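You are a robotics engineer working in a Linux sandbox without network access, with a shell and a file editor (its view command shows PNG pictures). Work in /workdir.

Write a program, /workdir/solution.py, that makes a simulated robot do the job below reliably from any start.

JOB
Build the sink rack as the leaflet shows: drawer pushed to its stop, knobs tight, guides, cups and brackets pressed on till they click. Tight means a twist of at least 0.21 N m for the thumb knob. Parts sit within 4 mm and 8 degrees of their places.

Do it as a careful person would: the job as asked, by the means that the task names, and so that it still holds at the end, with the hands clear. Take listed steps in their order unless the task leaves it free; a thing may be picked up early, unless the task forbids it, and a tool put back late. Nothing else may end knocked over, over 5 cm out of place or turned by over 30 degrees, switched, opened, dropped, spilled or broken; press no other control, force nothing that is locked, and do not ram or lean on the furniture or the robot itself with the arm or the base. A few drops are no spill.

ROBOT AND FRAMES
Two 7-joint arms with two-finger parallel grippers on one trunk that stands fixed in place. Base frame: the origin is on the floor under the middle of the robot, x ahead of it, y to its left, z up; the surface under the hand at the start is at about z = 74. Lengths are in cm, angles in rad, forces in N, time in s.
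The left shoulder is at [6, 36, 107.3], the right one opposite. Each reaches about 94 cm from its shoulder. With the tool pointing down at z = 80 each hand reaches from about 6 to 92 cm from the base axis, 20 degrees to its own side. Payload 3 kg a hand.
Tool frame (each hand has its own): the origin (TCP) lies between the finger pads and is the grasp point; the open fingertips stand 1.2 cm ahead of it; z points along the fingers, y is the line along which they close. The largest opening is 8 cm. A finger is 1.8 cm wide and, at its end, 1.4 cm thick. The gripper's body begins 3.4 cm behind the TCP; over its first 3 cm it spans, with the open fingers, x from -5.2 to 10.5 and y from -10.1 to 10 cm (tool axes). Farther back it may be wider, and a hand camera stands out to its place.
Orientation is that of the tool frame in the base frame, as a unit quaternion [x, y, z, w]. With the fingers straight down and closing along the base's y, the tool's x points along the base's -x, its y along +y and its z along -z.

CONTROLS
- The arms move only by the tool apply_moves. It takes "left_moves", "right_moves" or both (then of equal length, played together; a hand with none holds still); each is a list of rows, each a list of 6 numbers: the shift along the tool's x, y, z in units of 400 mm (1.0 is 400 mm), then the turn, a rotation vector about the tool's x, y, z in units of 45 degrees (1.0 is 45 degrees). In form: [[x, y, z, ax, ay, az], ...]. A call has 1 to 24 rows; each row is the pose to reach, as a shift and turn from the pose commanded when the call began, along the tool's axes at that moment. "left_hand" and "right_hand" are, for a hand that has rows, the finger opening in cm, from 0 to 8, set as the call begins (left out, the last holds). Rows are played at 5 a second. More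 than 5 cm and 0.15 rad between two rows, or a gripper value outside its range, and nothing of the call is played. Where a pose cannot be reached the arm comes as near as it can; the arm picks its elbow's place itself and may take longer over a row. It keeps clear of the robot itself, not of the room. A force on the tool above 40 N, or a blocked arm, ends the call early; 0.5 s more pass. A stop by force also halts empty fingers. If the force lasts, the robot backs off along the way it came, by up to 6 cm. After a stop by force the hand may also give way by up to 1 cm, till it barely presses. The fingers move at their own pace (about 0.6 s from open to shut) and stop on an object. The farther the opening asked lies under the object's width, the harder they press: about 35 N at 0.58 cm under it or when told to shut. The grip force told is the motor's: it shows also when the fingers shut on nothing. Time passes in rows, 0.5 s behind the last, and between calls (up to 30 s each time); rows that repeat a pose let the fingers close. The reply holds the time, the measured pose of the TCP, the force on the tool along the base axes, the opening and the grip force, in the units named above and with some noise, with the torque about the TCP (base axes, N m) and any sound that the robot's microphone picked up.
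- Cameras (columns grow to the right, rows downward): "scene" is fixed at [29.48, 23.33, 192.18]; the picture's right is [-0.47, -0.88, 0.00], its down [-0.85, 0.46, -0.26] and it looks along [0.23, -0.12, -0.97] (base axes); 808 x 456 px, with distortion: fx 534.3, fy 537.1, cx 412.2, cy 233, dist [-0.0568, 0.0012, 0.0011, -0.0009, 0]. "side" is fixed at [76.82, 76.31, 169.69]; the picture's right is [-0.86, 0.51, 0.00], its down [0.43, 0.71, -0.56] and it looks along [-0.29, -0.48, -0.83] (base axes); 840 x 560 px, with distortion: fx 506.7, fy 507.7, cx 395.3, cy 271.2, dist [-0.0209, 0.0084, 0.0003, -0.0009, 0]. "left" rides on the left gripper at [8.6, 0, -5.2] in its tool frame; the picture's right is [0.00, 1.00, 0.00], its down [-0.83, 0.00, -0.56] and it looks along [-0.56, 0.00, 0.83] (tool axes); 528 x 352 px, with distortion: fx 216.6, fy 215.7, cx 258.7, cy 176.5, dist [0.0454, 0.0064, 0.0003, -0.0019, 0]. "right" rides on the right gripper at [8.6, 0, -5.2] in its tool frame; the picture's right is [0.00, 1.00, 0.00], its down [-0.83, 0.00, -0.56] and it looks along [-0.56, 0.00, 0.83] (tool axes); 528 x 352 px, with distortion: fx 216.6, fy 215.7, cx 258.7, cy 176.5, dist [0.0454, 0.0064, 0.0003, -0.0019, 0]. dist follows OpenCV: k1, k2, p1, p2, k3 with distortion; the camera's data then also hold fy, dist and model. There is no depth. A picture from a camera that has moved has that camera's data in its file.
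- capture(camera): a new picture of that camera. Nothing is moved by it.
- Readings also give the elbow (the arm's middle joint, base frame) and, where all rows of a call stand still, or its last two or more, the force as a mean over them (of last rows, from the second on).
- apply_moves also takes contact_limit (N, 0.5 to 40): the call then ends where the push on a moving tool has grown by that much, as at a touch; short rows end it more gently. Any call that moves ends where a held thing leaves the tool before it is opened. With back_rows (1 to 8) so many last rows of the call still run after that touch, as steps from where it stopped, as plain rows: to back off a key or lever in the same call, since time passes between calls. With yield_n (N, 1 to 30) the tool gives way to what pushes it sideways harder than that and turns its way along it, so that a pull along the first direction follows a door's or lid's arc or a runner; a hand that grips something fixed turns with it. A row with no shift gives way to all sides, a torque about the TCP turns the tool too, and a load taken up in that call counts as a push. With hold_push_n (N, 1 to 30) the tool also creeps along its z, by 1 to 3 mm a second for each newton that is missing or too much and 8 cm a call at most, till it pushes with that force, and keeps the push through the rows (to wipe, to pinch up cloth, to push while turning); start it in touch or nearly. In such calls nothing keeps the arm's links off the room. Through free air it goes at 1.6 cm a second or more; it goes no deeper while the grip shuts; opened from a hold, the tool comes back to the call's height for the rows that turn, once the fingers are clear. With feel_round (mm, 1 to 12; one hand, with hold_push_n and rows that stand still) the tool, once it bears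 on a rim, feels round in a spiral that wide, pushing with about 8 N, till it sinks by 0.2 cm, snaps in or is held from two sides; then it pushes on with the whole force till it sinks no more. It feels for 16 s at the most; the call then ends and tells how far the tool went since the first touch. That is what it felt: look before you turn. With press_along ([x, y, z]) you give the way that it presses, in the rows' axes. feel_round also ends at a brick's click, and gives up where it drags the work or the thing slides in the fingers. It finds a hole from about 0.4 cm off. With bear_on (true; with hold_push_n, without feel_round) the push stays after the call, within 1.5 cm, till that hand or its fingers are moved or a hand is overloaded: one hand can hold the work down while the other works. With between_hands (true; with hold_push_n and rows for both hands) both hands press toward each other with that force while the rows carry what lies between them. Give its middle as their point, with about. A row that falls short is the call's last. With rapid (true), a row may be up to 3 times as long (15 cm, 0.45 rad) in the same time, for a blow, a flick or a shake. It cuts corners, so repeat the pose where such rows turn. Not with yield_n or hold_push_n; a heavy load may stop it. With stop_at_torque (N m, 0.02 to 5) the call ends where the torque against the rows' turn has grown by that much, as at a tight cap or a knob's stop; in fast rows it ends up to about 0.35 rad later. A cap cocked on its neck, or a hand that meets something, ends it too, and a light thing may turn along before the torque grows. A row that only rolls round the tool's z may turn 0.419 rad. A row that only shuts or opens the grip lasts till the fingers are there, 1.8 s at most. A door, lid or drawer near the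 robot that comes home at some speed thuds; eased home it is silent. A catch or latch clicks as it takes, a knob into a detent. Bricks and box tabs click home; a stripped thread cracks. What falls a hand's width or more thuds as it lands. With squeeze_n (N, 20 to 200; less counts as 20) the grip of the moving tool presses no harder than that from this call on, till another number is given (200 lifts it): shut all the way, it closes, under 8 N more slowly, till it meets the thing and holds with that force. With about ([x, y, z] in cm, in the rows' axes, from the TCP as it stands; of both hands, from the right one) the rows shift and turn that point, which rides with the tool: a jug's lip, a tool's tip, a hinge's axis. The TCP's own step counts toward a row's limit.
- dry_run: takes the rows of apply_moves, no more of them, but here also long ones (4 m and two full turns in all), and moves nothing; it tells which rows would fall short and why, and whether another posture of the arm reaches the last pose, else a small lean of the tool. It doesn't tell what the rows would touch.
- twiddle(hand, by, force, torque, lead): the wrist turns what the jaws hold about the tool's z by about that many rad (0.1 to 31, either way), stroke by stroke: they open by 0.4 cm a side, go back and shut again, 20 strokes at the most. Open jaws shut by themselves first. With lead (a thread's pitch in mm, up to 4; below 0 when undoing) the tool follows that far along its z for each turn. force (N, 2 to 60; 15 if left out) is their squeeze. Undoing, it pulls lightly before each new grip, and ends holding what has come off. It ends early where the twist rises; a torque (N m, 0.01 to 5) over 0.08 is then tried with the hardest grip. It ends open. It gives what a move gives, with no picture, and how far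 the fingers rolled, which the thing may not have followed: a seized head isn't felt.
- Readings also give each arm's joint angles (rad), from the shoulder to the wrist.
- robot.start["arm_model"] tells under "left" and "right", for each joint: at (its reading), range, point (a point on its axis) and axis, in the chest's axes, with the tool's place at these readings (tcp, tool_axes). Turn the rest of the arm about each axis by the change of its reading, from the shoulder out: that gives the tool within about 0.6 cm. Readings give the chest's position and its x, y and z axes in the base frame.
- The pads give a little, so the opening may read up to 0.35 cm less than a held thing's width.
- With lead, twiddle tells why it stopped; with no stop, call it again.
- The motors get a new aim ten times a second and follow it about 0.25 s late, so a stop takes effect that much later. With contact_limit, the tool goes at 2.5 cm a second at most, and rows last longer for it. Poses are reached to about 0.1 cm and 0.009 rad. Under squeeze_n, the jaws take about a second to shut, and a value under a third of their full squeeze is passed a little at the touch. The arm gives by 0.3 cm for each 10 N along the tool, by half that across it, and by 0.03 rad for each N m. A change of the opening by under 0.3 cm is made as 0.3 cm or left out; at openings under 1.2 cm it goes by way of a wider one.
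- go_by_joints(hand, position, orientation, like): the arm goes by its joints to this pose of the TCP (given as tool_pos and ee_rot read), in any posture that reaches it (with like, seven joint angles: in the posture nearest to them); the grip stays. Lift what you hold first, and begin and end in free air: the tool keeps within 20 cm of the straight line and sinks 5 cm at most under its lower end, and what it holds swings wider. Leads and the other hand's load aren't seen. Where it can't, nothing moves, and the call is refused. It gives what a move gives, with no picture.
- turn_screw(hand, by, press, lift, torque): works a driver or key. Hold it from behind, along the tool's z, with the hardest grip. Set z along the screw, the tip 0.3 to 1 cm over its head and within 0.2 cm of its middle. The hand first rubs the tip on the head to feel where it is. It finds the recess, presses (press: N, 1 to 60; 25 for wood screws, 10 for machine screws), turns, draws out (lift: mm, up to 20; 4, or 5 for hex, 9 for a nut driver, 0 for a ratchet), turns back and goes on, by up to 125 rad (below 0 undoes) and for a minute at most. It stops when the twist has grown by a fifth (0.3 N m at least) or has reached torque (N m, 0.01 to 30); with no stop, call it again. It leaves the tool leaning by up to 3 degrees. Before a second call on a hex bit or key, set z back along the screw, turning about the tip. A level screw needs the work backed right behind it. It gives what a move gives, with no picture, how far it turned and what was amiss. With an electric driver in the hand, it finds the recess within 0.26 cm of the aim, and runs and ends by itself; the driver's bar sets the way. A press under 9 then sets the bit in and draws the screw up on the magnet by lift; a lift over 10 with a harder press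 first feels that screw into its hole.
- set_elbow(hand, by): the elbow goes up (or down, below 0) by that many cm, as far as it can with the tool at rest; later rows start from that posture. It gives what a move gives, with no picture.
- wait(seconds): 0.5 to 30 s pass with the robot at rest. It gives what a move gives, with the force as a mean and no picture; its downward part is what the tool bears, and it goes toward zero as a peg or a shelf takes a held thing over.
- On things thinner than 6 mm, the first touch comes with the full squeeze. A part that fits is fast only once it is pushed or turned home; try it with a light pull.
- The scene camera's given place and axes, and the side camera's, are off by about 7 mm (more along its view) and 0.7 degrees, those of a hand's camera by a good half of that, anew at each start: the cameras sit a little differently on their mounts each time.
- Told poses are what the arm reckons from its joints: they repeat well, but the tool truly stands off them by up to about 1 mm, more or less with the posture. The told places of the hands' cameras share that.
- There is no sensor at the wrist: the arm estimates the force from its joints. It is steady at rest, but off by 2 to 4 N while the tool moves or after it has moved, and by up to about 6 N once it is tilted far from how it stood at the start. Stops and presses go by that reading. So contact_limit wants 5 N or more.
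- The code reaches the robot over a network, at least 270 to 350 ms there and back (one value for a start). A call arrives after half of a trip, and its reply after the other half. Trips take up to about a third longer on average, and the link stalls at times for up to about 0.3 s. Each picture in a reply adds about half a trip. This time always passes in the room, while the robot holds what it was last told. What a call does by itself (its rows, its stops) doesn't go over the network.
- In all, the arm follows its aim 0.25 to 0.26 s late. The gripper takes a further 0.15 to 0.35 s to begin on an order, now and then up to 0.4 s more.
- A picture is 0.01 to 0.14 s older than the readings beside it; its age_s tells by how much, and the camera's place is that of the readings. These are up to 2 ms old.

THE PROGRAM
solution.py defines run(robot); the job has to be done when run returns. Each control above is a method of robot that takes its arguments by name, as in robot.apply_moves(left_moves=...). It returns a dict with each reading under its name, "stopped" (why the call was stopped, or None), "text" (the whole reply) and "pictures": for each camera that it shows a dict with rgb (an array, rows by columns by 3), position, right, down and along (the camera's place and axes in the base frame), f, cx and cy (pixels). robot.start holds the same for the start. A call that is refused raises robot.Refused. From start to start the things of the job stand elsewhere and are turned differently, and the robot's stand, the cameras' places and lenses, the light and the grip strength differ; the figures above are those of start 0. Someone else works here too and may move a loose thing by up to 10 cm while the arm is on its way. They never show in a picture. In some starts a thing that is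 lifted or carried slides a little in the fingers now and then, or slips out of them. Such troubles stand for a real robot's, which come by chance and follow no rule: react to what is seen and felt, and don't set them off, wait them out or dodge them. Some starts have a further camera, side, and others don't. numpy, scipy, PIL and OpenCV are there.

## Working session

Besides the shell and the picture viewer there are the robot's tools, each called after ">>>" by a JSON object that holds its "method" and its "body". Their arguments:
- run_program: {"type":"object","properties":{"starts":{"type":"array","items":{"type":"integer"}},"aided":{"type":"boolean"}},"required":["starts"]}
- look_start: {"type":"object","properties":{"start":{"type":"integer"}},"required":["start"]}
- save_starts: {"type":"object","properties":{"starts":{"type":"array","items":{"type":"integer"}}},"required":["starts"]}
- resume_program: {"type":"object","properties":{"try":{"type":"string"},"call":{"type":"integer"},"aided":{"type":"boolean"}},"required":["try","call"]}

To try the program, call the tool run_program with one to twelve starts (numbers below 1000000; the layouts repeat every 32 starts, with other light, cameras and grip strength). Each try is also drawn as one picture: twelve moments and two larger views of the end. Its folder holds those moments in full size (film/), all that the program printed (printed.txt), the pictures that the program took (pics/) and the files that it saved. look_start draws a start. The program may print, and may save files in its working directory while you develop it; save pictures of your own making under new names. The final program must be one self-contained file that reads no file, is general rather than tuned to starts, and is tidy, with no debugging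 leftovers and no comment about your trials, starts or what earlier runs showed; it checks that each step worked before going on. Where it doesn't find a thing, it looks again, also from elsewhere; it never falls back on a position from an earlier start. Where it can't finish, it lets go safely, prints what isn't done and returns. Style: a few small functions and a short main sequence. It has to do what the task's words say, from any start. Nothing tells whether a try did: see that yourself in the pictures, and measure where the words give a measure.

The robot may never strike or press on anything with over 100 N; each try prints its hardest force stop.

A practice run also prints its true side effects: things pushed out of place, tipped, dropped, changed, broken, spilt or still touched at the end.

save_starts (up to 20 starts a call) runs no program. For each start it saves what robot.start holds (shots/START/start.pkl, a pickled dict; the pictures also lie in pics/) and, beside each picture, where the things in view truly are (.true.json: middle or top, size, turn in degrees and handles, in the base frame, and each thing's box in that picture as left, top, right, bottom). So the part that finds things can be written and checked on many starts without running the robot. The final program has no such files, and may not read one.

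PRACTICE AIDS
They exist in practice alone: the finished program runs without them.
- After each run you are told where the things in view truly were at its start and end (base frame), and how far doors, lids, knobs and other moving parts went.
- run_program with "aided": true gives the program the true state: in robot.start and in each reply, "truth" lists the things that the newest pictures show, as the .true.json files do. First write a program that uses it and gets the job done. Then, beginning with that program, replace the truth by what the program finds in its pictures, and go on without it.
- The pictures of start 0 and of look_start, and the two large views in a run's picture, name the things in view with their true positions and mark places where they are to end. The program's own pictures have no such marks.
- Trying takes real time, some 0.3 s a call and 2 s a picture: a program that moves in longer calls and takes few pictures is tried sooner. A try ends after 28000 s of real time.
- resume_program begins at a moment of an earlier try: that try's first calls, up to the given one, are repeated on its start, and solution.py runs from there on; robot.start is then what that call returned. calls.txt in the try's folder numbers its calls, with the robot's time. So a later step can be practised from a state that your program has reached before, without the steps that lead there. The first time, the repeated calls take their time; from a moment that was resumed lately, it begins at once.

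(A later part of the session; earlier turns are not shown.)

```bash
cd /workdir; cat src/g_hold.py
```

```text
# ------------------------------------------------------------------ choosing grips

HANDOVER = 3.0


def loosely(grip):
    """The grip as it is for letting go."""
    return replace(grip, play=max(0.3, (1.4 - grip.width) / 2), give=0.02)


def fitted_in(grip, pose, relief, points):
    """The grip, if need be narrower or shallower, so that the hand has room round a thing in that pose."""
    tool, best = pose @ grip.pose, replace(grip, cost=np.inf)
    for trial, extra in ((grip, 0), (replace(grip, play=min(grip.play, 0.4)), 1.2)):
        back = max(0, 0.1 - relief.headroom(carry(tool, hand_skin(trial.width, trial.opening)), relief.top)) / -tool[2, 2]
        room = back <= grip.give and outside(trial.boxes(), carry(inv(backed(tool, back + 0.25)), points))
        cost = grip.cost + extra + 4 * back + 4 * max(0, 0.7 - room) + 1 + tool[2, 2]
        if room > (0.12 if extra else 0.3) and cost < best.cost:
            best = replace(trial, pose=backed(grip.pose, back), cost=cost, give=grip.give - back)
        if room > 0.5 and back < 0.2:
            break
    return best


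def weigh_grips(arms, thing, grips, world):
    """Each grip as it suits the thing among those of the world, and its cost for each arm; endless where there is no way."""
    others = [other for other in world if other is not thing]
    relief = Relief(others, arms[0].shop.ground)
    points = np.vstack([carry(other.pose, other.kind.shape.points) for other in others])
    points = points[np.argsort(np.linalg.norm(points - thing.middle, axis=1))[:2500]]
    tools = thing.pose @ np.array([grip.pose for grip in grips])
    costs, upright = np.full((len(arms), len(grips)), np.inf), tools[:, 2, 2] < -0.6
    upright[upright] = relief.headroom(carry(backed(tools[upright], 6), hand_skin(WIDEST, WIDEST)[::2]), relief.near) > 0
    for arm, row in zip(arms, costs) if upright.any() else ():
        row[upright] = np.maximum(*(arm.costs(backed(tools[upright], way), relief)[0] for way in (0, 6)))
    grips = [fitted_in(grip, thing.pose, relief, points) if reached else grip for grip, reached in zip(grips, np.isfinite(costs).any(0))]
    return grips, costs + [grip.cost for grip in grips]


def grip_of(arm):
    return loosely(replace(arm.grip, pose=inv(arm.hold), cost=0))


def place_costs(arm, place):
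    """What it costs to fit the load as it is held, for each of its like poses."""
    kind, grip = arm.load.kind, grip_of(arm)
    grips = [replace(grip, pose=same @ grip.pose, cost=0 if grip.fits else np.inf) for same in kind.alike]
    return weigh_grips([arm], Thing(kind, place), grips, arm.shop.things)[1][0]


def pass_costs(kind, grip, least_room=0.15):
    """What it costs to pass the part from that grip to each grip of the other hand."""
    room = box_gaps(loosely(grip).boxes(), np.array([other.boxes() for other in kind.grips]),
                    inv(grip.pose) @ np.array([other.pose for other in kind.grips]))
    return np.where(room > least_room, HANDOVER + 4 * np.maximum(0, 0.7 - room) + [other.cost for other in kind.grips], np.inf)


@functools.cache
def all_pass_costs(kind):
    rows = {family: pass_costs(kind, grip) for family, grip in {grip.family: grip for grip in kind.grips}.items()}
    return np.array([rows[grip.family] for grip in kind.grips])


def costs_to_go(shop, kind, place, world):
    """For each arm and each grip: the least cost of getting the part, so held, to its place."""
    fitting = [loosely(grip) for grip in kind.grips if grip.fits]
    costs, families = weigh_grips(shop.arms, Thing(kind, place), fitting, world)[1], np.array([grip.family for grip in fitting])
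    direct = to_go = np.array([costs[:, families == grip.family].min(1, initial=np.inf) for grip in kind.grips]).T
    for _ in range(3 * np.isinf(direct).any()):
        to_go = np.minimum(direct, (all_pass_costs(kind) + to_go[::-1, None]).min(2))
    return to_go


def best_pick(arms, thing, world, to_go=0, grips=None):
    """The cost, arm and grip of the best way to take the thing, by its own grips or by those given."""
    grips, costs = weigh_grips(arms, thing, grips or thing.kind.grips, world)
    side, k = np.unravel_index((costs + to_go + arms[0].shop.whims(costs)).argmin(), costs.shape)
    return (costs + to_go)[side, k], arms[side], grips[k]


# ------------------------------------------------------------------ holding

HELD = np.array([0.15, 0.06, 0.12, 0.025, 0.04, 0.02])
SLID = np.array([0.45, 0, 0.45, 0, 0.14, 0])


def tool_basis(tool, thing):
    """Turns steps along and about the tool's axes into steps of the thing about its middle."""
    basis = np.kron(np.eye(2), tool[:3, :3])
    basis[:3, 3:] = np.cross(tool[:3, :3].T, thing.middle - tool[:3, 3]).T
    return basis


def load_seen(arm, views):
    """The load as the views show it in the fingers."""
    kind, tool, others, views = arm.load.kind, arm.pose, arm.shop.things, [view.of_load() for view in views]
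    stayed = Thing(kind, tool @ arm.hold)
    basis, judge = tool_basis(tool, stayed), Judge(kind, stayed.middle, views, others)
    slid = Thing(kind, judge.climb(stayed.pose, SLID, 50, basis)[1])
    merits = [np.sqrt(fit(thing, views, others, HELD, basis) * max(0, judge.score(thing.pose))) for thing in (stayed, slid)]
    has_slid = merits[1] > max(0.3, 1.15 * merits[0] + 0.02)
    DEBUG and print('  held', arm.side, len(views), round(arm.width, 2), np.round(merits, 2), *((twist(inv(tool) @ t.pose @ inv(arm.hold)) * [1, 1, 1, 57, 57, 57]).round(2) for t in (stayed, slid)[:1 + int(has_slid)]), 'SLID' * int(has_slid))
    return slid if has_slid else stayed


def strayed(thing, pose):
    """How far any point of the thing is from where it would be in that pose."""
    corners = thing.kind.shape.corners
    return np.linalg.norm(carry(thing.pose, corners) - carry(pose, corners), axis=1).max()


def see_load(arm, views):
    """Corrects by the views how the load sits in the fingers; returns by how much."""
    seen = load_seen(arm, views)
    change = strayed(seen, arm.pose @ arm.hold)
    arm.load.pose, arm.hold = seen.pose, inv(arm.pose) @ seen.pose
    return change


def creep(arm, goal, step=0.5, limit=12):
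    """Moves gently to the goal; tells whether it got there without a touch."""
    stopped = arm.play(between(arm.pose, goal, step) + [goal], contact_limit=limit)['stopped']
    DEBUG and stopped and print('  touch', np.round(gap(arm.pose, goal), 2), arm.reading('wrist_force'), stopped[-60:])
    return not stopped


def clasp(arm, thing, grip):
    """Moves in from in front of the grip and closes the fingers on the thing. A shallow grip goes as deep as it can."""
    goal = thing.pose @ grip.pose
    arm.slide(backed(goal, 2.8), 1.2, opening=grip.opening)
    if not (creep(arm, goal) if grip.give > 0.3 else creep(arm, backed(goal, 0.6)) and creep(arm, backed(goal, -0.25), 0.12, 7)):
        arm.slide(backed(arm.pose, 0.12))
    for _ in range(2):
        short = -(inv(goal) @ arm.pose)[2, 3]
        if short > min(grip.give, 0.3) + 0.2 or not arm.play([arm.pose] * 3, 0)['stopped']:
            break
    DEBUG and print('  clasp', arm.side, grip.width, arm.width, arm.reading('grasp_force'), arm.reading('wrist_force'), round(short, 2))
    if not -min(0.4, grip.width / 2) < arm.width - grip.width < 0.15 or arm.reading('grasp_force') < 20:
        arm.play([arm.pose] * 2, grip.opening)
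        arm.slide(backed(goal, 6), 1)
        raise Trouble(f'the {arm.side} hand did not get hold of the {thing.kind.name}')
    arm.load, arm.grip, arm.hold = thing, grip, inv(backed(grip.pose, short))


def let_go(arm):
    """Opens the fingers; the load stays where it is."""
    load, arm.load = arm.load, None
    load.pose = arm.pose @ arm.hold
    if not arm.other.load:
        arm.shop.things.append(load)
    arm.play([arm.pose] * 2, loosely(arm.grip).opening)


def press(arm, force, poses=(), rows=12, **options):
    """Pushes straight down with that force, and keeps the push through the poses."""
    reply = arm.play([arm.pose] * rows + list(poses), hold_push_n=force, press_along=(-arm.pose[2, :3]).tolist(), **options)
    DEBUG and print('  press', force, options, brief(reply))
    return reply


def come_before(arm, thing, grip, views):
    """Brings the open hand in front of the grip, and corrects the thing's pose by a last picture."""
    arm.travel(backed(thing.pose @ grip.pose, 6), WIDEST)
    view, before, others = capture(arm), thing.pose, arm.shop.without(thing)
    worth = merit(Thing(thing.kind, before), [view], others)
    DEBUG and print('  front', round(worth, 2))
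    if worth < DOUBTFUL:
        raise Trouble(f'the {thing.kind.name} has moved')
    merit(thing, views + [view], others, thing.kind.slack(before) * (0.5, 0.5, 0.3, 0.1, 0.1, 0.5))
    DEBUG and print('  shift', np.round(gap(before, thing.pose), 2))


def pick_up(shop, thing, views, to_go=0):
    """Lifts the thing that the views show; returns the arm that holds it."""
    cost, arm, grip = best_pick(shop.arms, thing, shop.things, to_go)
    DEBUG and print('pick', thing.kind.name, thing.middle.round(1), arm.side, grip.pose[:3, 3].round(1), grip.width, grip.play, round(cost, 1), round(grip.cost, 1), round(grip.give, 2), (thing.pose @ grip.pose)[:3, 2].round(2))
    if np.isinf(cost):
        raise Trouble(f'there is no way to take the {thing.kind.name}')
    come_before(arm, thing, grip, views)
    clasp(arm, thing, grip)
    shop.things.remove(thing)
    arm.slide(raised(arm.pose, 2.5), 0.6)
    arm.slide(raised(arm.pose, 3))
    DEBUG and load_seen(arm, [capture(arm)])
    return arm


# ------------------------------------------------------------------ moving things to where they can be taken

EASY, AWKWARD = 4.5, 6.0


def open_places(arm, world):
    """Poses in which the arm can lay its load on a flat, free part of the table, and their costs; the roomiest first."""
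    shop, kind, shape = arm.shop, arm.load.kind, arm.load.kind.shape
    relief, spots = Relief(world, shop.ground), RANDOM.uniform((30, -70), (85, 80), (100000, 2))
    room = Relief.CELL * cv2.distanceTransform((relief.top < TABLE + 0.5).astype(np.uint8), cv2.DIST_L2, 3)
    spots = spots[(Relief.under(spots, room) > shape.radius / 2) & shop.on_table(spots, 7 if kind.spin is None else 11)][:5000]
    ways = np.array([turn(Z, yaw) @ rest @ same for rest in kind.rests for same in kind.alike for yaw in range(0, 360, 15)])
    upright = -(ways @ inv(arm.hold))[:, 2, 2]
    poses = ways[RANDOM.choice(np.flatnonzero(upright >= upright.max() - 0.05), len(spots))] @ shift(-shape.middle)
    floors = Relief.under(spots, relief.top)
    poses[:, :3, 3] += np.c_[spots, floors - carry(poses, shape.corners)[..., 2].min(1)]
    points = carry(poses, RANDOM.uniform(shape.corners.min(0), shape.corners.max(0), (400, 3)))
    touching, cramped = (Relief.under(points, layer).max(1) > floors + 0.05 for layer in (relief.near, relief.wide))
    costs = 30 * cramped + Relief.under(spots, relief.crowding) + np.linalg.norm(spots - shop.base.middle[:2], axis=1) / 12
    free = np.flatnonzero(~touching)[np.argsort(costs[~touching])[:900]]
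    costs = costs[free] + (arm.costs(poses[free] @ inv(arm.hold), relief)[0] if len(free) else 0)
    best = {tuple(spots[k] // 4): (cost, poses[k]) for cost, k in sorted(zip(costs, free), reverse=True) if cost < np.inf}
    return sorted(best.values(), key=lambda place: place[0])


def put_down(arm, later=(), to_go=0, clear_of=None):
    """Lays the load where it is easily taken again, also among the things as they will stand later,
    and where it leaves a hand room at the thing that it is to keep clear of."""
    def suits(pose):
        fits = np.isfinite(weigh_grips([arm], Thing(kind, raised(pose, 0.2)), [grip_of(arm)], shop.things)[1]).all()
        return fits and (not clear_of or can_get(shop.imagined([*shop.things, Thing(kind, pose)]), clear_of))

    shop, kind = arm.shop, arm.load.kind
    places = ((cost / 3 + min(50, best_pick(shop.arms, Thing(kind, pose), later or shop.things, to_go)[0]), pose)
              for cost, pose in open_places(arm, [*shop.things, *later]) if suits(pose))
    for _, pose in sorted(itertools.islice(places, 14), key=lambda place: place[0])[:3]:
        DEBUG and print('put down', kind.name, pose[:3, 3].round(1))
        tool = pose @ inv(arm.hold)
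        arm.travel(raised(tool, 2.5))
        if not (creep(arm, raised(tool, 0.6)) and creep(arm, raised(tool, -0.7), 0.15, 6)):
            let_go(arm)
            return arm.withdraw(6)
    raise Trouble(f'there is no room to lay the {kind.name} down')


def pins(thing, spot):
    """Grips that press with shut fingers on the top of the thing at that spot."""
    height = Relief.under(spot[:2] + np.vstack([circle(0.4), circle(0.9)]), Relief([thing], np.zeros(Relief.SIZE)).top).max()
    upright = turn(Z, np.degrees(np.arctan2(*thing.pose[1::-1, 1])))
    grips = [grip for yaw in range(0, 180, 30)
             for grip in pinch(np.r_[spot[:2], height], -Z, (upright @ turn(Z, yaw))[:3, 1], 0, leaning(20, 35), play=0, give=0.15)]
    return [replace(grip, pose=inv(thing.pose) @ grip.pose) for grip in grips]


def bear_on(arm, tool):
    """Brings the shut fingers down on what stands under that pose; tells whether they bear on it."""
    arm.slide(backed(tool, 2.8), 1.2, opening=0)
    return creep(arm, raised(tool, 0.7)) and not creep(arm, raised(tool, -0.5), 0.15, 6)


def free_ways(shop, thing, others):
    """Shifts by which the thing can slide without meeting anything, rolling or nearing the table's edge; the shortest first."""
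    relief, points = Relief(others, shop.ground), carry(thing.pose, thing.kind.shape.points)
    axis = None if thing.kind.spin is None else thing.pose[:3, :3] @ thing.kind.spin

    def caught(way):
        return (Relief.under(points + way, relief.top) > points[:, 2] + 0.3).mean()

    def free(way):
        rolls = axis is not None and abs(axis[2]) < 0.8 and abs(np.cross(axis, way)[2]) > 1
        return not rolls and caught(way) <= caught(0) * (np.linalg.norm(way) < 2.5) and shop.on_table(points + way, 2.5).all()

    headings = [pose[:3, 0] for pose in turns(Z, 24) if all(pose[:3, 0] @ heading < 0.7 for heading in thing.stuck)]
    for distance in range(1, 23):
        headings = [heading for heading in headings if free(distance * heading)]
        if distance in (2, 4, 6, 9, 13, 17, 22):
            yield from sorted((distance * heading for heading in headings), key=lambda way: Relief.under(thing.middle + way, relief.crowding))[:8]


def plan_drag(shop, thing, wanted):
    """The arm, the pin and the shift that draw the thing to the nearest place that is wanted, or None."""
    others = shop.without(thing)
    grips, costs = weigh_grips(shop.arms, thing, pins(thing, thing.middle), shop.things)
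    for way in free_ways(shop, thing, others) if np.isfinite(costs).any() else ():
        moved = [Thing(thing.kind, shift(way * part) @ thing.pose) for part in (0.35, 0.7, 1)]
        goal = laid_flat(moved[-1], others)[0]
        total = costs + (sum(weigh_grips(shop.arms, stage, grips, others)[1] for stage in moved) if wanted(goal) else np.inf)
        if np.isfinite(total).any():
            side, k = np.unravel_index((total + shop.whims(total)).argmin(), total.shape)
            return shop.arms[side], grips[k], way
    return None


def drag(thing, views, arm, pin, way):
    """Draws the thing along the table under the shut fingers."""
    DEBUG and print('drag', thing.kind.name, thing.middle.round(1), way.round(1), (thing.pose @ pin.pose)[:3, 2].round(2))
    come_before(arm, thing, pin, views)
    if bear_on(arm, thing.pose @ pin.pose):
        start = arm.pose
        if press(arm, 7, between(start, shift(way) @ start, 0.35), 3)['stopped']:
            thing.stuck.append(unit(way))
        thing.pose = shift(*(arm.pose - start)[:2, 3], 0) @ thing.pose
    arm.withdraw(6)


def scrutinise(shop, thing):
    """Looks closely at the thing and corrects its pose and those of its neighbours; returns the views."""
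    views = inspect(shop.handiest_arm(thing.middle), thing)
    if not views:
        shop.forget(thing)
        raise Trouble(f'the {thing.kind.name} is not where it was')
    for other in shop.without(thing):
        if np.linalg.norm(other.middle - thing.middle) < other.kind.shape.radius + thing.kind.shape.radius + 3 and not other.fitted:
            (settle if other.kind in COUNTS else refit)(other, views, shop.without(other))
    return views


def ease(shop, thing, *gone):
    """The cost of the easiest grip on the thing, once those others are gone."""
    return best_pick(shop.arms, thing, shop.without(thing, *gone))[0]


def way_out(shop, thing):
    """A drag that makes the thing easy to take, or at least possible, or else brings it nearer; None if it needs none or has none."""
    cost = ease(shop, thing)
    wishes = [lambda goal, bar=bar: ease(shop, goal, thing) < bar for bar in (EASY, 2 * AWKWARD) if cost > bar + 1.5]
    if np.isinf(cost) and shop.reach(thing.middle) > FULL_REACH:
        wishes += [lambda goal, gain=gain: shop.reach(goal.middle) < shop.reach(thing.middle) - gain for gain in (4, 1)]
    return next(filter(None, (plan_drag(shop, thing, wish) for wish in wishes)), None)


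def can_get(shop, thing):
    """Whether a hand can take the thing, if need be after dragging it."""
    return ease(shop, thing) < np.inf or bool(way_out(shop, thing))


def hindrance(shop, thing):
    """The smallest loose part without which a hand could get the thing, or None."""
    near = [other for other in shop.without(thing) if other.kind in COUNTS and not other.fitted and within(18, thing.middle)(other.middle)]
    near.sort(key=lambda other: other.kind.shape.radius)
    return next((other for other in near if ease(shop, other) < np.inf and can_get(shop.imagined(shop.without(other)), thing)), None)


def free_up(shop, thing):
    """Looks at the thing and, while no grip on it is easy, drags it clear or takes a neighbour away. Returns views of it."""
    for _ in range(4):
        views = scrutinise(shop, thing)
        if plan := way_out(shop, thing):
            drag(thing, views, *plan)
        elif other := np.isinf(ease(shop, thing)) and hindrance(shop, thing):
            put_down(pick_up(shop, other, scrutinise(shop, other)), finished(shop), clear_of=thing)
        else:
            return views
    return scrutinise(shop, thing)


def take(shop, things, to_go):
    """Takes the handiest of the things by a grip that leads to its place; returns the arm that holds it."""
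    def effort(thing):
        cost = best_pick(shop.arms, thing, shop.things, to_go)[0]
        plan = np.isinf(cost) and way_out(shop, thing)
        freed = Thing(thing.kind, shift(plan[2]) @ thing.pose) if plan else thing
        return shop.whims(0) + (cost if cost < np.inf else 30 + min(20, ease(shop, freed, thing)))

    for _ in range(3):
        thing = min(things, key=effort)
        views = free_up(shop, thing)
        cost, _, grip = best_pick(shop.arms, thing, shop.things, to_go)
        if np.isfinite(cost) and grip.cost < max(AWKWARD, ease(shop, thing) + 2):
            break
        put_down(pick_up(shop, thing, views), to_go=to_go)
    return pick_up(shop, thing, views, to_go)


# ------------------------------------------------------------------ passing from hand to hand

def meeting(giver, grip):
    """Poses of the two tools, low over an open part of the table, in which the other hand can take the load by that grip; or None."""
    shop, taker, count = giver.shop, giver.other, 12000
    tools = np.tile(SAME, (count, 1, 1))
    tools[:, :3, :3] = Rotation.random(count, random_state=RANDOM).as_matrix()
    tools[:, :3, 3] = RANDOM.uniform((42, -30, 84), (72, 36, 108), (count, 3))
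    pairs = np.stack([tools, tools @ giver.hold @ grip.pose], axis=1)
    ahead = pairs[:, :, :3, 2]
    inward = ahead[..., 1] * -np.sign([giver.pivots[0, 1], taker.pivots[0, 1]])
    pairs = pairs[((inward > 0.1) & (ahead[..., 2] < 0.15) & (ahead[..., 0] > -0.5)).all(1) & shop.on_table(tools[:, :3, 3], 10)][:1000]
    relief, spot = shop.relief(), pairs[:, 0, :3, 3]
    costs = (spot[:, 2] - TABLE) / 6 + Relief.under(spot, relief.crowding) / 3 + np.maximum(0, 22 - Relief.under(spot, shop.table)) / 4
    for way, count in ((0, 60), (13, 8)):
        joints = []
        for arm, goals in zip((giver, taker), backed(pairs, way).swapaxes(0, 1)):
            strain, postures = arm.costs(goals, relief)
            costs = costs + strain + np.linalg.norm(postures - arm.joints, axis=1) / 10
            costs[relief.headroom(carry(goals, arm.outline()[::3]), relief.wide) < 2] = np.inf
            joints.append(postures)
        costs[giver.arm_gaps(*joints) < 2] = np.inf
        best = np.argsort(costs)[:count]
        pairs, costs = pairs[best], costs[best]
    DEBUG and print('  meeting', np.isfinite(costs).sum(), costs.min().round(1), pairs[costs.argmin(), 0, :3, 3].round(), pairs[costs.argmin(), :, :3, 2].round(2).tolist())
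    pairs = list(pairs[np.isfinite(costs)])
    return next(itertools.chain((pair for pair in pairs if giver.way_to(pair[0], 0).miss < 1), pairs), None)


def hand_over(giver, grip, tools):
    """Passes the load to the other hand, which takes it by that grip."""
    taker, load, waiting = giver.other, giver.load, backed(tools[1], 13)
    with contextlib.suppress(Blocked):
        taker.travel(waiting, WIDEST, 2)
    stops = [backed(tools[0], way) for way in (0, 6, 13)]
    giver.travel(next((stop for stop in stops if giver.way_to(stop, 2).clear), stops[-1]), None, 2)
    if gap(taker.pose, waiting)[0] > 1:
        taker.travel(waiting, WIDEST, 2)
    giver.slide(tools[0])
    try:
        taker.slide(backed(tools[1], 6))
        see_load(giver, [capture(giver), capture(taker)])
        if not np.isfinite(pass_costs(load.kind, grip_of(giver), -0.05)[load.kind.grips.index(grip)]):
            raise Trouble(f'the {load.kind.name} has slid in the fingers')
        clasp(taker, load, grip)
        let_go(giver)
        giver.withdraw(7)
        see_load(taker, [capture(taker), capture(giver)])
    finally:
        (giver if taker.load else taker).withdraw(6.5)


def fetch(shop, kind, place):
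    """Gets a part of that kind into a hand that can fit it; returns that arm, and which of its like poses the part is to take."""
    in_the_way = [thing for thing in shop.loose(kind) if within(3.5, Thing(kind, place).middle)(thing.middle) and thing.middle[2] > place[2, 3] - 5]
    to_go = costs_to_go(shop, kind, place, shop.without(*in_the_way))
    if np.isinf(to_go).all():
        raise Trouble(f'no hand can reach the place of the {kind.name}')
    arm = shop.holder or take(shop, in_the_way or shop.loose(kind), to_go)
    for _ in range(6):
        direct, onward = place_costs(arm, place), pass_costs(kind, grip_of(arm)) + to_go[shop.arms.index(arm.other)]
        DEBUG and print('  options', arm.side, direct.min().round(1), onward.min().round(1), onward.argmin())
        better = (kind.grips[k] for k in np.argsort(onward + shop.whims(onward))[:8] if onward[k] < direct.min())
        grip, tools = next(((grip, tools) for grip in better if (tools := meeting(arm, grip)) is not None), (None, None))
        if grip:
            hand_over(arm, grip, tools)
            arm = arm.other
        elif np.isfinite(direct).any():
            return arm, kind.alike[direct.argmin()]
        else:
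            break
    put_down(arm, to_go=to_go)
    raise Trouble(f'that grip on the {kind.name} does not take it to its place')
```

```bash
cd /workdir; cat src/h_fit.py; cat dev/hooks.py dev/m_try.py dev/build.py
```

```text
# ------------------------------------------------------------------ fitting the parts

@dataclass(eq=False)
class Step:
    """One part and its `place` on the base; `carrier` is what it sits on. It goes in by `depth`, has `caught` on something
    if it stops higher than that, is pressed with `force` and comes down `aside` (along its y) from its place."""
    kind: Kind
    carrier: Kind
    place: np.ndarray
    depth: float
    caught: float
    force: float
    aside: float = 0.0


PLATE, UPPER = (shift(0, RACK_MIDDLE, PLATE_TOP + height) for height in (0, POST_LENGTH))
WALLS = raised(UPPER, SHELF_TOP)
STEPS = [Step(GUIDE, BASE, PLATE @ shift(u * GUIDE_SPAN, 0, 0), 0.8, 0.3, 28) for u in SIDES]
STEPS += [Step(DRAWER, BASE, PLATE @ shift(0, 1.14, 0), 2.0, 1.65, 4, -1.0)]
STEPS += [Step(POST, BASE, PLATE @ shift(u, v, 0), 2.6, 2.2, 12) for u, v in STUDS]
STEPS += [Step(SHELF, BASE, UPPER, 1.7, 1.0, 8)]
STEPS += [Step(KNOB, SHELF, UPPER @ shift(u, v, SHELF_FLOOR), 1.35, 0.92, 6) for u, v in STUDS]
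STEPS += [Step(BRACKET, SHELF, WALLS @ shift(u * BRACKET_SPAN, -SHELF_WALL, 0) @ turn(Z, 180), 1.3, 0.95, 30, 0.5) for u in SIDES]
STEPS += [Step(CUP, SHELF, WALLS @ shift(u * CUP_SPAN, SHELF_WALL, 0), 1.3, 0.95, 30, 0.7) for u in SIDES]
STEPS += [Step(ROD, SHELF, WALLS @ shift(0, -SHELF_WALL - 2.75, -1.32), 1.5, 1.15, 6)]
SMALL, CLICKING, TIGHT = (KNOB, BRACKET, CUP, ROD), (GUIDE, BRACKET, CUP), 0.35
SIDELONG, RACK_TOP, ON_STUD = (40, 55, 68, 80), TABLE + 19, np.array([0.15, 0.15, 0.3, 0, 0, 0])


def place_of(shop, step):
    return shop.base.pose @ step.place


def finished(shop):
    """The finished rack, and the things that will still lie round it once the shelf is on."""
    left = [thing for thing in shop.things if not thing.fitted and (thing.kind in SMALL or thing.kind not in COUNTS)]
    return left + [shop.base] + [Thing(step.kind, place_of(shop, step), True) for step in STEPS]


def make_room(shop, way=np.zeros(3)):
    """Sets aside the small parts that the rack would hem in, once it is shifted that way."""
    for thing in [thing for kind in SMALL for thing in shop.loose(kind) if within(30, shop.base.middle + way)(thing.middle)]:
        later = [other for other in finished(shop.imagined(shop.things, way)) if other is not thing]
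        if best_pick(shop.arms, thing, later)[0] > EASY:
            with allowing_trouble():
                put_down(pick_up(shop, thing, free_up(shop, thing)), later)
            if shop.holder:
                put_down(shop.holder)


def stands_well(shop, kind):
    """Whether the rack stands so that the arms can get a part of that kind and, from the posts on, reach all the studs."""
    farthest, parts = max(map(shop.reach, carry(shop.base.pose, [(u, v, 0) for u, v in STUDS]))), shop.loose(kind)
    if farthest > FULL_REACH + (6 if kind in (GUIDE, DRAWER) else 0.5):
        return False
    return not parts or any(test(shop, thing) for test in (can_get, hindrance) for thing in parts)


def shift_rack(shop, carrier, way):
    """Slides the rack along the table by its base or its shelf, with a grip that is in line with that way."""
    part = shop.all(carrier)[0]
    grips = [replace(grip, cost=grip.cost + abs(np.cross(carry(part.pose, grip.pose[:3, 3]) - part.middle, unit(way))[2]) / 2)
             for grip in carrier.grips]
    DEBUG and print('shift rack', carrier.name, way.round(1))
    arm = grasp_in_place(shop, part, grips)
    start, arm.load = arm.pose, None
    creep(arm, shift(way) @ start, 0.35, 20)
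    DEBUG and print('  shifted', (arm.pose - start)[:3, 3].round(2), arm.reading('wrist_force'), arm.width, capture(arm).number)
    arm.play([shift(-0.25 * unit(way)) @ arm.pose])
    shop.move_rack(shift(*(arm.pose - start)[:2, 3], 0))
    arm.play([arm.pose] * 2, arm.grip.opening)
    arm.withdraw(6)
    find_rack(arm, carrier)


def place_rack(shop, step):
    """Shifts the rack if it stands badly for the step."""
    obstacles = [thing for thing in shop.things if not thing.fitted and (thing.kind not in SMALL or thing.kind is step.kind)]
    for way in () if stands_well(shop, step.kind) else free_ways(shop, shop.base, obstacles):
        if all(stands_well(shop.imagined(shop.things, way * part), step.kind) for part in (1, 0.6)):
            make_room(shop, way)
            with allowing_trouble():
                shift_rack(shop, step.carrier, way)
            return


def find_rack(arm, carrier):
    """Looks for the rack round where it stood, by the newest of its big parts."""
    shop = arm.shop
    part = [thing for thing in shop.things if thing.fitted and thing.kind in FLOORS][-1]
    views = close_views(arm, part, 3, 3, slants=SIDELONG if arm.other.load else SLANTS)
    poses = [shift(x, y, 0) @ part.pose @ turn(Z, yaw) for x in range(-10, 11, 2) for y in range(-10, 11, 2) for yaw in range(-24, 25, 8)]
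    stayed = Thing(part.kind, part.pose)
    found = [(1.1 * refit(stayed, views, shop.without(part)), stayed.pose)]
    worth, pose = best_of(found + [likeliest(part.kind, poses, views, [thing for thing in shop.things if not thing.fitted])])
    DEBUG and print('find rack', len(views), round(found[0][0], 2), round(worth, 2), pose is None or np.round(gap(pose, part.pose), 2))
    if worth > DOUBTFUL:
        shop.move_rack(pose @ inv(part.pose))
    if not see_rack(shop, carrier, views) and worth < SURE:
        raise Trouble('the rack is not to be seen where it stood')


def see_rack(shop, carrier, views):
    """Corrects the pose of the rack by what the views show of its base or its shelf. Tells whether they agree with it."""
    part = shop.all(carrier)[0]
    seen = Thing(carrier, part.pose)
    agreement = fit(seen, views, shop.without(part), np.array([0.3, 0.3, 0.08, 0.003, 0.003, 0.015])) if views else 0
    DEBUG and print('  rack', len(views), round(agreement, 2), (twist(inv(part.pose) @ seen.pose) * [1, 1, 1, 57, 57, 57]).round(2))
    if agreement > 0.2:
        shop.move_rack(seen.pose @ inv(part.pose))
    return agreement > 0.24


def examine(arm, step, views):
    """Lets the other hand look at the load over the rack and corrects the hold; returns all the views."""
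    load = Thing(step.kind, arm.pose @ arm.hold)
    views = views + close_views(arm.other, load, 1 + (step.kind in FLOORS or not views), 1, views, SIDELONG)
    change = see_load(arm, views) if views else 0
    arm.other.park()
    if change > 0.4 and np.isinf(place_costs(arm, place_of(arm.shop, step))).all():
        raise Trouble(f'the {step.kind.name} has slid in the fingers')
    return views


def line_up(arm, step, same, closely):
    """Brings the load over its place, looking on the way; returns the tool's pose when the load is home. The other hand
    looks too if asked to, if the load hides the rack from this one or if it seems to have slid."""
    def tool(height, aside):
        return place_of(shop, step) @ shift(0, aside, height) @ same @ inv(arm.hold)

    shop, part, hover = arm.shop, arm.shop.all(step.carrier)[0], max(step.depth + 4.5, 12 - step.place[2, 3])
    arm.travel(tool(hover, step.aside))
    views = [capture(arm)]
    in_sight = len(edge_samples(part, views[0], shop.without(part), 1)[0]) > 160
    if closely or not in_sight or strayed(load_seen(arm, views), arm.pose @ arm.hold) > max(0.2, step.kind.shape.radius / 25):
        views = examine(arm, step, views if in_sight else [])
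    if views and not see_rack(shop, step.carrier, views):
        find_rack(arm.other if step.kind in FLOORS else arm, step.carrier)
        arm.other.park()
        arm.travel(tool(hover, step.aside))
        views = [capture(arm)]
    arm.slide(tool(step.depth + 4, step.aside))
    creep(arm, tool(step.depth + 1.0, step.aside), 0.7, 10)
    if in_sight:
        see_rack(shop, step.carrier, views + [capture(arm)])
    creep(arm, tool(step.depth + 0.3, min(0, step.aside)), 0.7, 10)
    DEBUG and capture(arm)
    return tool(0, min(0, step.aside))


def sink(arm, home):
    """Lowers the load till it bears; returns how high over its place it is then."""
    creep(arm, raised(home, -0.2), 0.2, 7)
    DEBUG and print('  height', (arm.pose - home)[:3, 3].round(2))
    return (arm.pose - home)[2, 3]


def between_ribs(arm, home, along):
    """Tries a hook at some places along the wall and leaves it where it sinks deepest."""
    def tried(offset):
        goal = shift(along * offset) @ home
        arm.play(between(arm.pose, raised(arm.pose, 0.35), 0.2) + [raised(goal, 0.75)] * 2)
        return sink(arm, goal) + 0.25 * abs(offset)

    heights, clicks = {0: (arm.pose - home)[2, 3]}, arm.shop.clicks
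    for offset in (0.17, -0.17, 0.34, -0.34):
        if arm.shop.clicks == clicks and (len(heights) < 3 or heights[0] > min(heights.values()) - 1e-6 > heights[offset / 2] - 0.12):
            heights[offset] = tried(offset)
    if arm.shop.clicks == clicks:
        tried(min(heights, key=heights.get))


def lower(arm, step, home):
    """Lowers the load, feels for the way in where it catches, and presses it home. Tells whether it went in."""
    def height():
        return (arm.pose - home)[2, 3]

    def clicked():
        return step.kind in CLICKING and arm.shop.clicks > clicks

    clicks = arm.shop.clicks
    if sink(arm, home) > step.caught and not clicked():
        press(arm, max(10, step.force / 2), rows=4, feel_round=4)
        home = raised(arm.pose, -height())
    if clicked() or height() > step.caught or step.kind is KNOB:
        return clicked() or height() < step.caught
    if step.kind in (BRACKET, CUP):
        between_ribs(arm, home, place_of(arm.shop, step)[:3, 0])
    for force in (step.force / 2, step.force) if step.kind in CLICKING else (step.force,):
        if not clicked():
            press(arm, force)
    DEBUG and print('  height', (arm.pose - home)[:3, 3].round(2))
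    return clicked() or height() < (0.15 if step.kind in CLICKING else 0.35)


def seat(arm, step, same):
    """Puts the load into its place."""
    for closely in (step.kind is SHELF, True, True):
        if lower(arm, step, line_up(arm, step, same, closely)):
            DEBUG and capture(arm)
            return
        DEBUG and capture(arm)
        arm.slide(raised(arm.pose, step.depth + 1), 0.5)
    put_down(arm)
    raise Trouble(f'the {step.kind.name} does not go into its place')


def press_home(shop, thing):
    """Presses a part that is in its place down with the shut fingers."""
    grips = [replace(pin, cost=pin.cost + abs(aside)) for aside in (0, 0.7, -0.7) for pin in pins(thing, carry(thing.pose, aside * X))]
    cost, arm, pin = best_pick(shop.arms, thing, shop.things, grips=grips)
    DEBUG and print('press home', thing.kind.name, arm.side, round(cost, 1), pin.pose[:3, 3].round(1))
    if np.isfinite(cost):
        arm.travel(backed(thing.pose @ pin.pose, 6), 0)
        if bear_on(arm, thing.pose @ pin.pose):
            press(arm, 30)
        DEBUG and capture(arm)
        arm.withdraw(6)


def secure(shop, newest=None):
    """Presses the parts that click, the newest first, till as many are heard to be home. Tells whether they are."""
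    parts = [thing for thing in shop.things if thing.kind in CLICKING and (thing.fitted or thing is newest)]
    for thing in reversed(parts):
        if shop.clicks - shop.pops < len(parts):
            with allowing_trouble():
                press_home(shop, thing)
    return shop.clicks - shop.pops >= len(parts)


def push_in(shop, drawer, place):
    """Pushes the drawer to its stop, with the shut fingers against the inside of its back wall."""
    tip, room = np.array([0, 4.6, 4.2]), 0.75
    grips = [grip for lean in (0, 0.15, 0.3) for grip in pinch(tip, unit(lean * Y - Z), X, 0, cost=3 * lean, play=0, give=0.15)]
    cost, arm, grip = best_pick(shop.arms, drawer, shop.things, grips=grips)
    DEBUG and print('push in', arm.side, round(cost, 1), carry(inv(place), drawer.pose[:3, 3]).round(2))
    if np.isinf(cost):
        raise Trouble('no hand can push the drawer in')
    way = place[:3, 1]
    arm.travel(raised(drawer.pose @ grip.pose, 4), 0)
    if creep(arm, drawer.pose @ grip.pose):
        creep(arm, shift(way * (room + 0.3)) @ place @ grip.pose, 0.15, 8)
        DEBUG and capture(arm)
        arm.slide(shift(-way * room) @ arm.pose, 0.4)
    arm.slide(raised(arm.pose, 6), 1.5)


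def tighten(arm, step):
    """Screws down the knob that the hand holds on its stud. Tells whether it is tight."""
    shop, knob = arm.shop, arm.load
    knob.pose, knob.fitted, arm.load = place_of(shop, step), True, None
    shop.things.append(knob)
    for angle in (3.1, 10, 12, 12, 12, 12):
        reply = shop.call('twiddle', hand=arm.side, by=angle, force=20, torque=TIGHT, lead=0.3)
        DEBUG and print('  twiddle', brief(reply), arm.reading('ft_torque'), arm.reading('wrist_force'), arm.width, arm.joints.round(2))
        if reply['stopped']:
            break
        see_rack(shop, SHELF, [capture(arm)])
        DEBUG and print('  knob', carry(inv(knob.pose), arm.pose[:3, 3]).round(2))
        arm.slide(frame(carry(knob.pose, (0, 0, 2.7 + FINGERTIP)), -Z, arm.pose[:3, 1]), 0.4)
    return 'torque asked for' in (reply['stopped'] or '')


def knob_on_stud(shop, step):
    """The knob that is seen to stand on the stud of that step, or None."""
    place = place_of(shop, step)
    for knob in shop.all(KNOB):
        if gap(knob.pose, place)[0] < 1.1 and KNOB.angle(knob.pose, place) < 15:
            knob.pose, knob.fitted = raised(place, 0.35), True
            worth = merit(knob, close_views(shop.handiest_arm(knob.middle), knob, 3), shop.without(knob), ON_STUD)
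            DEBUG and print('on stud', round(worth, 2), carry(inv(place), knob.pose[:3, 3]).round(2))
            if worth > DOUBTFUL:
                return knob
            shop.forget(knob)
            raise Trouble('the knob has come off its stud')
    return None


def grasp_in_place(shop, thing, grips):
    """Closes a hand on a part of the rack by the best of the grips; returns the arm."""
    cost, arm, grip = best_pick(shop.arms, thing, shop.things, grips=grips)
    if np.isinf(cost):
        raise Trouble(f'no hand can get at the {thing.kind.name}')
    arm.travel(backed(thing.pose @ grip.pose, 6), WIDEST)
    clasp(arm, thing, grip)
    return arm


def sits_right(arm, step, thing, same):
    """Whether the pictures show the part in its place; corrects its pose."""
    shop, views = arm.shop, [capture(arm)]
    for count in (1, 2):
        views += close_views(arm, thing, count, had=views)
        see_rack(shop, step.carrier, views)
        home = Thing(step.kind, place_of(shop, step) @ same)
        thing.pose = home.pose
        worth = merit(thing, views, shop.without(thing))
        distance, angle = np.linalg.norm(thing.middle - home.middle), step.kind.angle(thing.pose, home.pose)
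        DEBUG and print('check', step.kind.name, round(worth, 2), shop.clicks, (twist(inv(home.pose) @ thing.pose) * [1, 1, 1, 57, 57, 57]).round(2), round(distance, 2), round(angle, 1))
        if worth > DOUBTFUL and distance < 0.35 and angle < 7:
            return True
    return False


def finish(arm, step, same, clicks):
    """Takes the hand off the part that it has seated and does what is left to do. Tells whether the part is then in:
    whether it has clicked, is tight or is seen in its place."""
    shop, thing = arm.shop, arm.load
    tight = tighten(arm, step) if step.kind is KNOB else let_go(arm)
    with allowing_trouble():
        arm.withdraw(6)
    latched = secure(shop, thing)
    if step.kind in CLICKING:
        DEBUG and sits_right(arm, step, thing, same)
        return latched or shop.clicks > clicks
    if step.kind is DRAWER:
        push_in(shop, thing, place_of(shop, step))
    DEBUG and tight and sits_right(arm, step, thing, same)
    return tight if step.kind is KNOB else sits_right(arm, step, thing, same)


def mount(shop, step):
    """Fetches the part of that step and fits it. A knob that is already on its stud is only screwed on further."""
    clicks = shop.clicks
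    if knob := step.kind is KNOB and not shop.holder and knob_on_stud(shop, step):
        arm, same = grasp_in_place(shop, knob, [grip for grip in KNOB.grips if grip.fits]), SAME
        shop.things.remove(knob)
    elif shop.loose(step.kind) or shop.holder:
        arm, same = fetch(shop, step.kind, place_of(shop, step))
        clicks = shop.clicks
        seat(arm, step, same)
    else:
        raise Trouble(f'a {step.kind.name} is nowhere to be seen')
    thing = arm.load
    if not finish(arm, step, same, clicks):
        raise Trouble(f'the {step.kind.name} does not sit right')
    thing.pose, thing.fitted = place_of(shop, step) @ same, True


# ------------------------------------------------------------------ the job

@contextlib.contextmanager
def allowing_trouble():
    try:
        yield
    except Trouble as trouble:
        print(trouble)


def recover(shop, step):
    """Finds the rack again after a setback, with the hands higher than it is, as it may have been pushed."""
    ground, shop.ground = shop.ground, np.maximum(shop.ground, RACK_TOP)
    with allowing_trouble():
        find_rack(shop.holder.other if shop.holder else shop.handiest_arm(shop.base.middle), step.carrier)
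    shop.ground = ground


def prepare(shop, step):
    """Clears the room round the rack, looks for parts that have gone astray and sees that the rack stands well."""
    if step.carrier is BASE:
        make_room(shop)
    for kind in filter(shop.missing, COUNTS):
        if kind in shop.last_seen or kind is step.kind and not shop.loose(kind):
            look_again(shop, kind)
    place_rack(shop, step)


def attempt(shop, step):
    """Tries the step once, from whatever state an earlier try has left."""
    if shop.setbacks:
        recover(shop, step)
    if shop.holder and shop.holder.load.kind is not step.kind:
        put_down(shop.holder, finished(shop))
    if not shop.holder:
        prepare(shop, step)
    mount(shop, step)


def persist(shop, action, *arguments):
    """Does the action, trying again where something goes wrong. Tells whether it is done."""
    for shop.setbacks in range(8):
        with allowing_trouble():
            action(shop, *arguments)
            return True
    return False


def stand_clear(shop):
    """Lays down what is still held and takes both hands away from the rack."""
    if shop.holder:
        with allowing_trouble():
            put_down(shop.holder)
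    for arm in shop.arms:
        with allowing_trouble():
            arm.park()


def run(robot):
    shop, steps = Shop(robot), list(STEPS)
    if persist(shop, take_stock):
        while steps and persist(shop, attempt, steps[0]):
            steps.pop(0)
    undone = [step.kind.name for step in steps] + ([] if secure(shop) else ['a part that came off its catch'])
    stand_clear(shop)
    print('Not fitted: ' + ', '.join(undone) if undone else 'The rack is built.')
import os,pickle,time,builtins,traceback
START=int(os.getcwd().split('start')[-1]) if 'start' in os.getcwd() else -1
_log=open('log.txt','w'); _states=[]; _shop=[]
DEBUG=1
KINDS={k:v for k,v in list(globals().items()) if isinstance(v,Kind)}; KNAME={v:k for k,v in KINDS.items()}
def print(*a):
    t=_shop[0].readings['clock'] if _shop else 0
    builtins.print('%4.0f'%t,*a,file=_log,flush=True)
def say(*a): print(*a); builtins.print(*a)
def state_of(shop):
    pack=lambda t:(KNAME[t.kind],t.pose.copy(),t.fitted)
    return dict(clock=shop.readings['clock'],calls=shop.ncalls,things=[pack(t) for t in shop.things],
      arms={a.side:dict(pose=a.pose,width=a.width,fix=a.camera_fix,hold=a.hold,load=a.load and pack(a.load),joints=a.joints) for a in shop.arms})
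_init,_call,_capture=Shop.__init__,Shop.call,capture
def _i(self,robot): _init(self,robot); self.ncalls=0; _shop[:]=[self]
def _c(self,name,**kw):
    self.ncalls+=1
    try: r=_call(self,name,**kw)
    finally:
        R=self.readings
        with open('trace.txt','a') as f:
            for s in ('left','right'):
                if s+'_moves' in kw or kw.get('hand')==s: builtins.print(self.ncalls,round(R['clock'],1),name,s,len(kw.get(s+'_moves',())),R[s+'_tool_pos'],R[s+'_ee_rot'],R[s+'_joint angles'],R[s+'_wrist_force'],R[s+'_width'],file=f)
    for l in r.get('text','').split('\n'):
        if 'heard' in l: print('SOUND',l[:100])
    if r.get('stopped') and ('contact_limit' not in kw or 'left the' in r['stopped']): print('STOP',self.ncalls,r['stopped'][:150])
    return r
Shop.__init__,Shop.call=_i,_c; Shop.KEEP=('clicks','pops')
def capture(arm):
    v=_capture(arm); s=state_of(arm.shop); s['side']=arm.side; _states.append(s); v.number=arm.shop.ncalls
    with open('states.pkl','ab') as f: pickle.dump(s,f)
    return v
def snapshot(shop,name='end'):
    s=state_of(shop); s.update(table=None if shop.table is None else shop.table.astype(np.float16),ground=shop.ground.astype(np.float16)); pickle.dump(s,open(name+'.pkl','wb'))
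def checkpoint(shop,name):
    if not any(a.load for a in shop.arms) or 1:
        shop.call('wait',seconds=0.5)
    d=dict(state_of(shop),table=None if shop.table is None else shop.table.astype(np.float16),ground=shop.ground.astype(np.float16),fitted=[t.fitted for t in shop.things],
           start={k:v for k,v in shop.first.items() if k!='pictures'},grips={a.side:a.load and vars(a.grip) for a in shop.arms},
           extra={k:getattr(shop,k) for k in getattr(shop,'KEEP',())})
    pickle.dump(d,open('cp_%s.pkl'%name,'wb')); print('CHECKPOINT',name,shop.ncalls)
def restore(robot):
    import json
    if 'arm_model' in robot.start and robot.start['clock']<1: shop=Shop(robot); shop.first=robot.start; return shop,None
    import glob
    cps=[(f,pickle.load(open(f,'rb'))) for f in glob.glob('/workdir/runs/*_start%d/cp_*.pkl'%START)]
    f,d=min(cps,key=lambda c:abs(c[1]['clock']-robot.start['clock'])+np.abs(c[1]['arms']['left']['joints']-robot.start['left_joint angles']).sum()*20+np.abs(c[1]['arms']['right']['joints']-robot.start['right_joint angles']).sum()*20)
    class R: start=d['start']
    shop=Shop(R); shop.robot=robot; shop.first=d['start']; shop.readings.update(robot.start); shop.ncalls=d['calls']
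    mk=lambda p:Thing(KINDS[p[0]],p[1])
    shop.things=[mk(p) for p in d['things']]
    for t,k in zip(shop.things,d['fitted']): t.fitted=k
    for a in shop.arms:
        s=d['arms'][a.side]; a.camera_fix,a.hold=s['fix'],s['hold']
        if s['load']: a.load=mk(s['load']); a.grip=Grip(**d['grips'][a.side])
    shop.table,shop.ground,shop.known=d['table'] if d['table'].dtype!=np.uint8 else d['table']*20.-10,d['ground'].astype(np.float32),True
    shop.__dict__.update(d.get('extra',{}))
    say('resumed',f,d['clock'],robot.start['clock']); return shop,f.split('cp_')[-1][:-4]

def brief(reply):
    return ' | '.join(l for l in reply['text'].split('\n') if not l.startswith(('left_','right_','chest','clock')) and 'joints allow' not in l).replace('; the commanded pose is now the measured one','')

def borrow(robot):
    """the map of an earlier try of this start, to skip the stock taking"""
    import glob
    f=sorted(glob.glob('/workdir/runs/*_start%d/cp_0.pkl'%START))
    f=[x for x in f if os.path.dirname(x)!=os.getcwd()][-1]; d=pickle.load(open(f,'rb')); shop=Shop(robot); shop.first=robot.start
    shop.things=[Thing(KINDS[p[0]],p[1],p[2]) for p in d['things']]
    for a in shop.arms: a.camera_fix=d['arms'][a.side]['fix']
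    shop.table,shop.ground,shop.known=d['table'] if d['table'].dtype!=np.uint8 else d['table']*20.-10,d['ground'].astype(np.float32),True
    return shop
def force_shift(shop):
    with allowing_trouble():
        ways=[w for w in free_ways(shop,shop.base,[t for t in shop.things if not t.fitted]) if 3.5<np.linalg.norm(w)<6.5 and stands_well(shop.imagined(shop.things,w),KNOB)]
        if ways: shift_rack(shop,SHELF,ways[START*7%len(ways)])
def run(robot):
    import resource
    shop,name=restore(robot); t=time.process_time(); failed=[]
    try:
        if name is None: persist(shop,take_stock); name='0'
        for k in range(int(name),17):
            checkpoint(shop,k)
            if FORCE.get(START)==k: force_shift(shop)
            try: ok=persist(shop,attempt,STEPS[k])
            except Exception: ok=False; say(traceback.format_exc()[-700:])
            if not ok:
                failed.append(k)
                if k<8 or len(failed)>1: break
            if shop.readings['clock']>LIMIT: failed.append('time'); break
        checkpoint(shop,k+1); say('secure',secure(shop),shop.clicks,shop.pops)
        stand_clear(shop)
    except Exception: say(traceback.format_exc())
    snapshot(shop); say('failed',failed,'cpu',round(time.process_time()-t),'MB',resource.getrusage(0).ru_maxrss//1000)
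LIMIT=4400
FORCE={96:8,76:9,54:11,55:13,57:15,79:16}
import glob,sys
parts=[open(f).read() for f in sorted(glob.glob('/workdir/src/[a-z]_*.py'))]
for f in sys.argv[1:]: parts.append('\n\n'+open(f).read())
open('/workdir/solution.py','w').write(''.join(parts))
compile(''.join(parts),'s','exec'); print(''.join(parts).count('\n'),'lines')
```

```bash
cd /workdir/runs; ls -d 025*; for s in 96 76 55 79; do echo == $s; grep -n -A6 "shift rack" 025_start$s/log.txt | cut -c1-220 | head -24; done
```

```text
025_start102
025_start48
025_start52
025_start53
025_start54
025_start55
025_start57
025_start60
025_start76
025_start78
025_start79
025_start96
== 96
208:1008 shift rack shelf [-3.9  1.   0. ]
209-1019   clasp left 0.39 0.39 42.6 [-0.3 -0.1  1.9] -0.0
210-1022   shifted [-3.58  0.96  0.1 ] [ 7.  -1.9  5. ] 0.39 483
211-1043 find rack 3 0.57 1.19 [1.65 0.22]
212-1043   rack 3 0.54 [-0.   -0.01  0.04 -0.23 -0.09 -0.01]
213-1056 inspect knob [62.2 65.5 75.4] 2 1.04 [0.1 0.4]
214-1056 pick knob [62.2 65.5 75.4] left [0.2 0.  3.1] 2.8 0.7 7.2 0.0 0.45 [-0.  0. -1.]
== 76
322:1918 shift rack shelf [-3.5  2.   0. ]
323-1937   clasp right 0.39 0.38 34.1 [-2.5  2.7  0.1] 0.05
324-1940   shifted [-3.15  1.83  0.  ] [ 5.6 -1.2  0.1] 0.38 793
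325-1960 find rack 3 1.42 1.42 [0.71 0.8 ]
326-1960   rack 3 0.6 [ 0.   -0.    0.   -0.08 -0.08 -0.  ]
327-1972 inspect knob [40.7 30.6 75.8] 2 0.76 [0.2 2.7]
328-1972 pick knob [40.9 30.7 75.9] right [0.4 0.  1. ] 1.6 0.7 6.3 2.1 0.45 [ 0.08  0.29 -0.95]
== 55
401:2357 shift rack shelf [3.5 2.  0. ]
402-2378   clasp left 0.39 0.4 42.0 [ 0.9  1.8 -1.9] 0.05
403-2381   shifted [3.29 1.81 0.11] [-2.9 -2.3 -0.1] 0.37 838
404-2396 find rack 3 1.37 1.37 [0.06 0.59]
405-2396   rack 3 0.6 [-0.    0.   -0.    0.08  0.02  0.  ]
406-2408 inspect bracket [51.7 11.7 74.8] 2 1.28 [0.  0.3]
407-2408 pick bracket [51.7 11.8 74.8] left [-0.9  0.   0.8] 1.1 0.7 9.4 0.4 0.9 [ 0.18  0.21 -0.96]
== 79
471:2587 shift rack shelf [-5.2 -3.   0. ]
472-2605   clasp left 0.39 0.39 27.7 [-0.8  1.3  0.2] 0.03
473-2609   shifted [-4.99 -2.81  0.  ] [3.4 5.2 0.2] 0.39 964
474-2630 find rack 3 0.75 0.75 [0.26 1.23]
475-2630   rack 3 0.54 [ 0.01  0.07 -0.19  0.22  0.11  0.15]
476-2646 inspect rod [ 40.9 -19.1  74.7] 2 1.02 [0.  0.1]
477-2646 pick rod [ 40.9 -19.1  74.7] left [ 0.  -0.  -0.7] 0.96 0.7 1.2 0.0 0.6 [ 0. -0. -1.]
```

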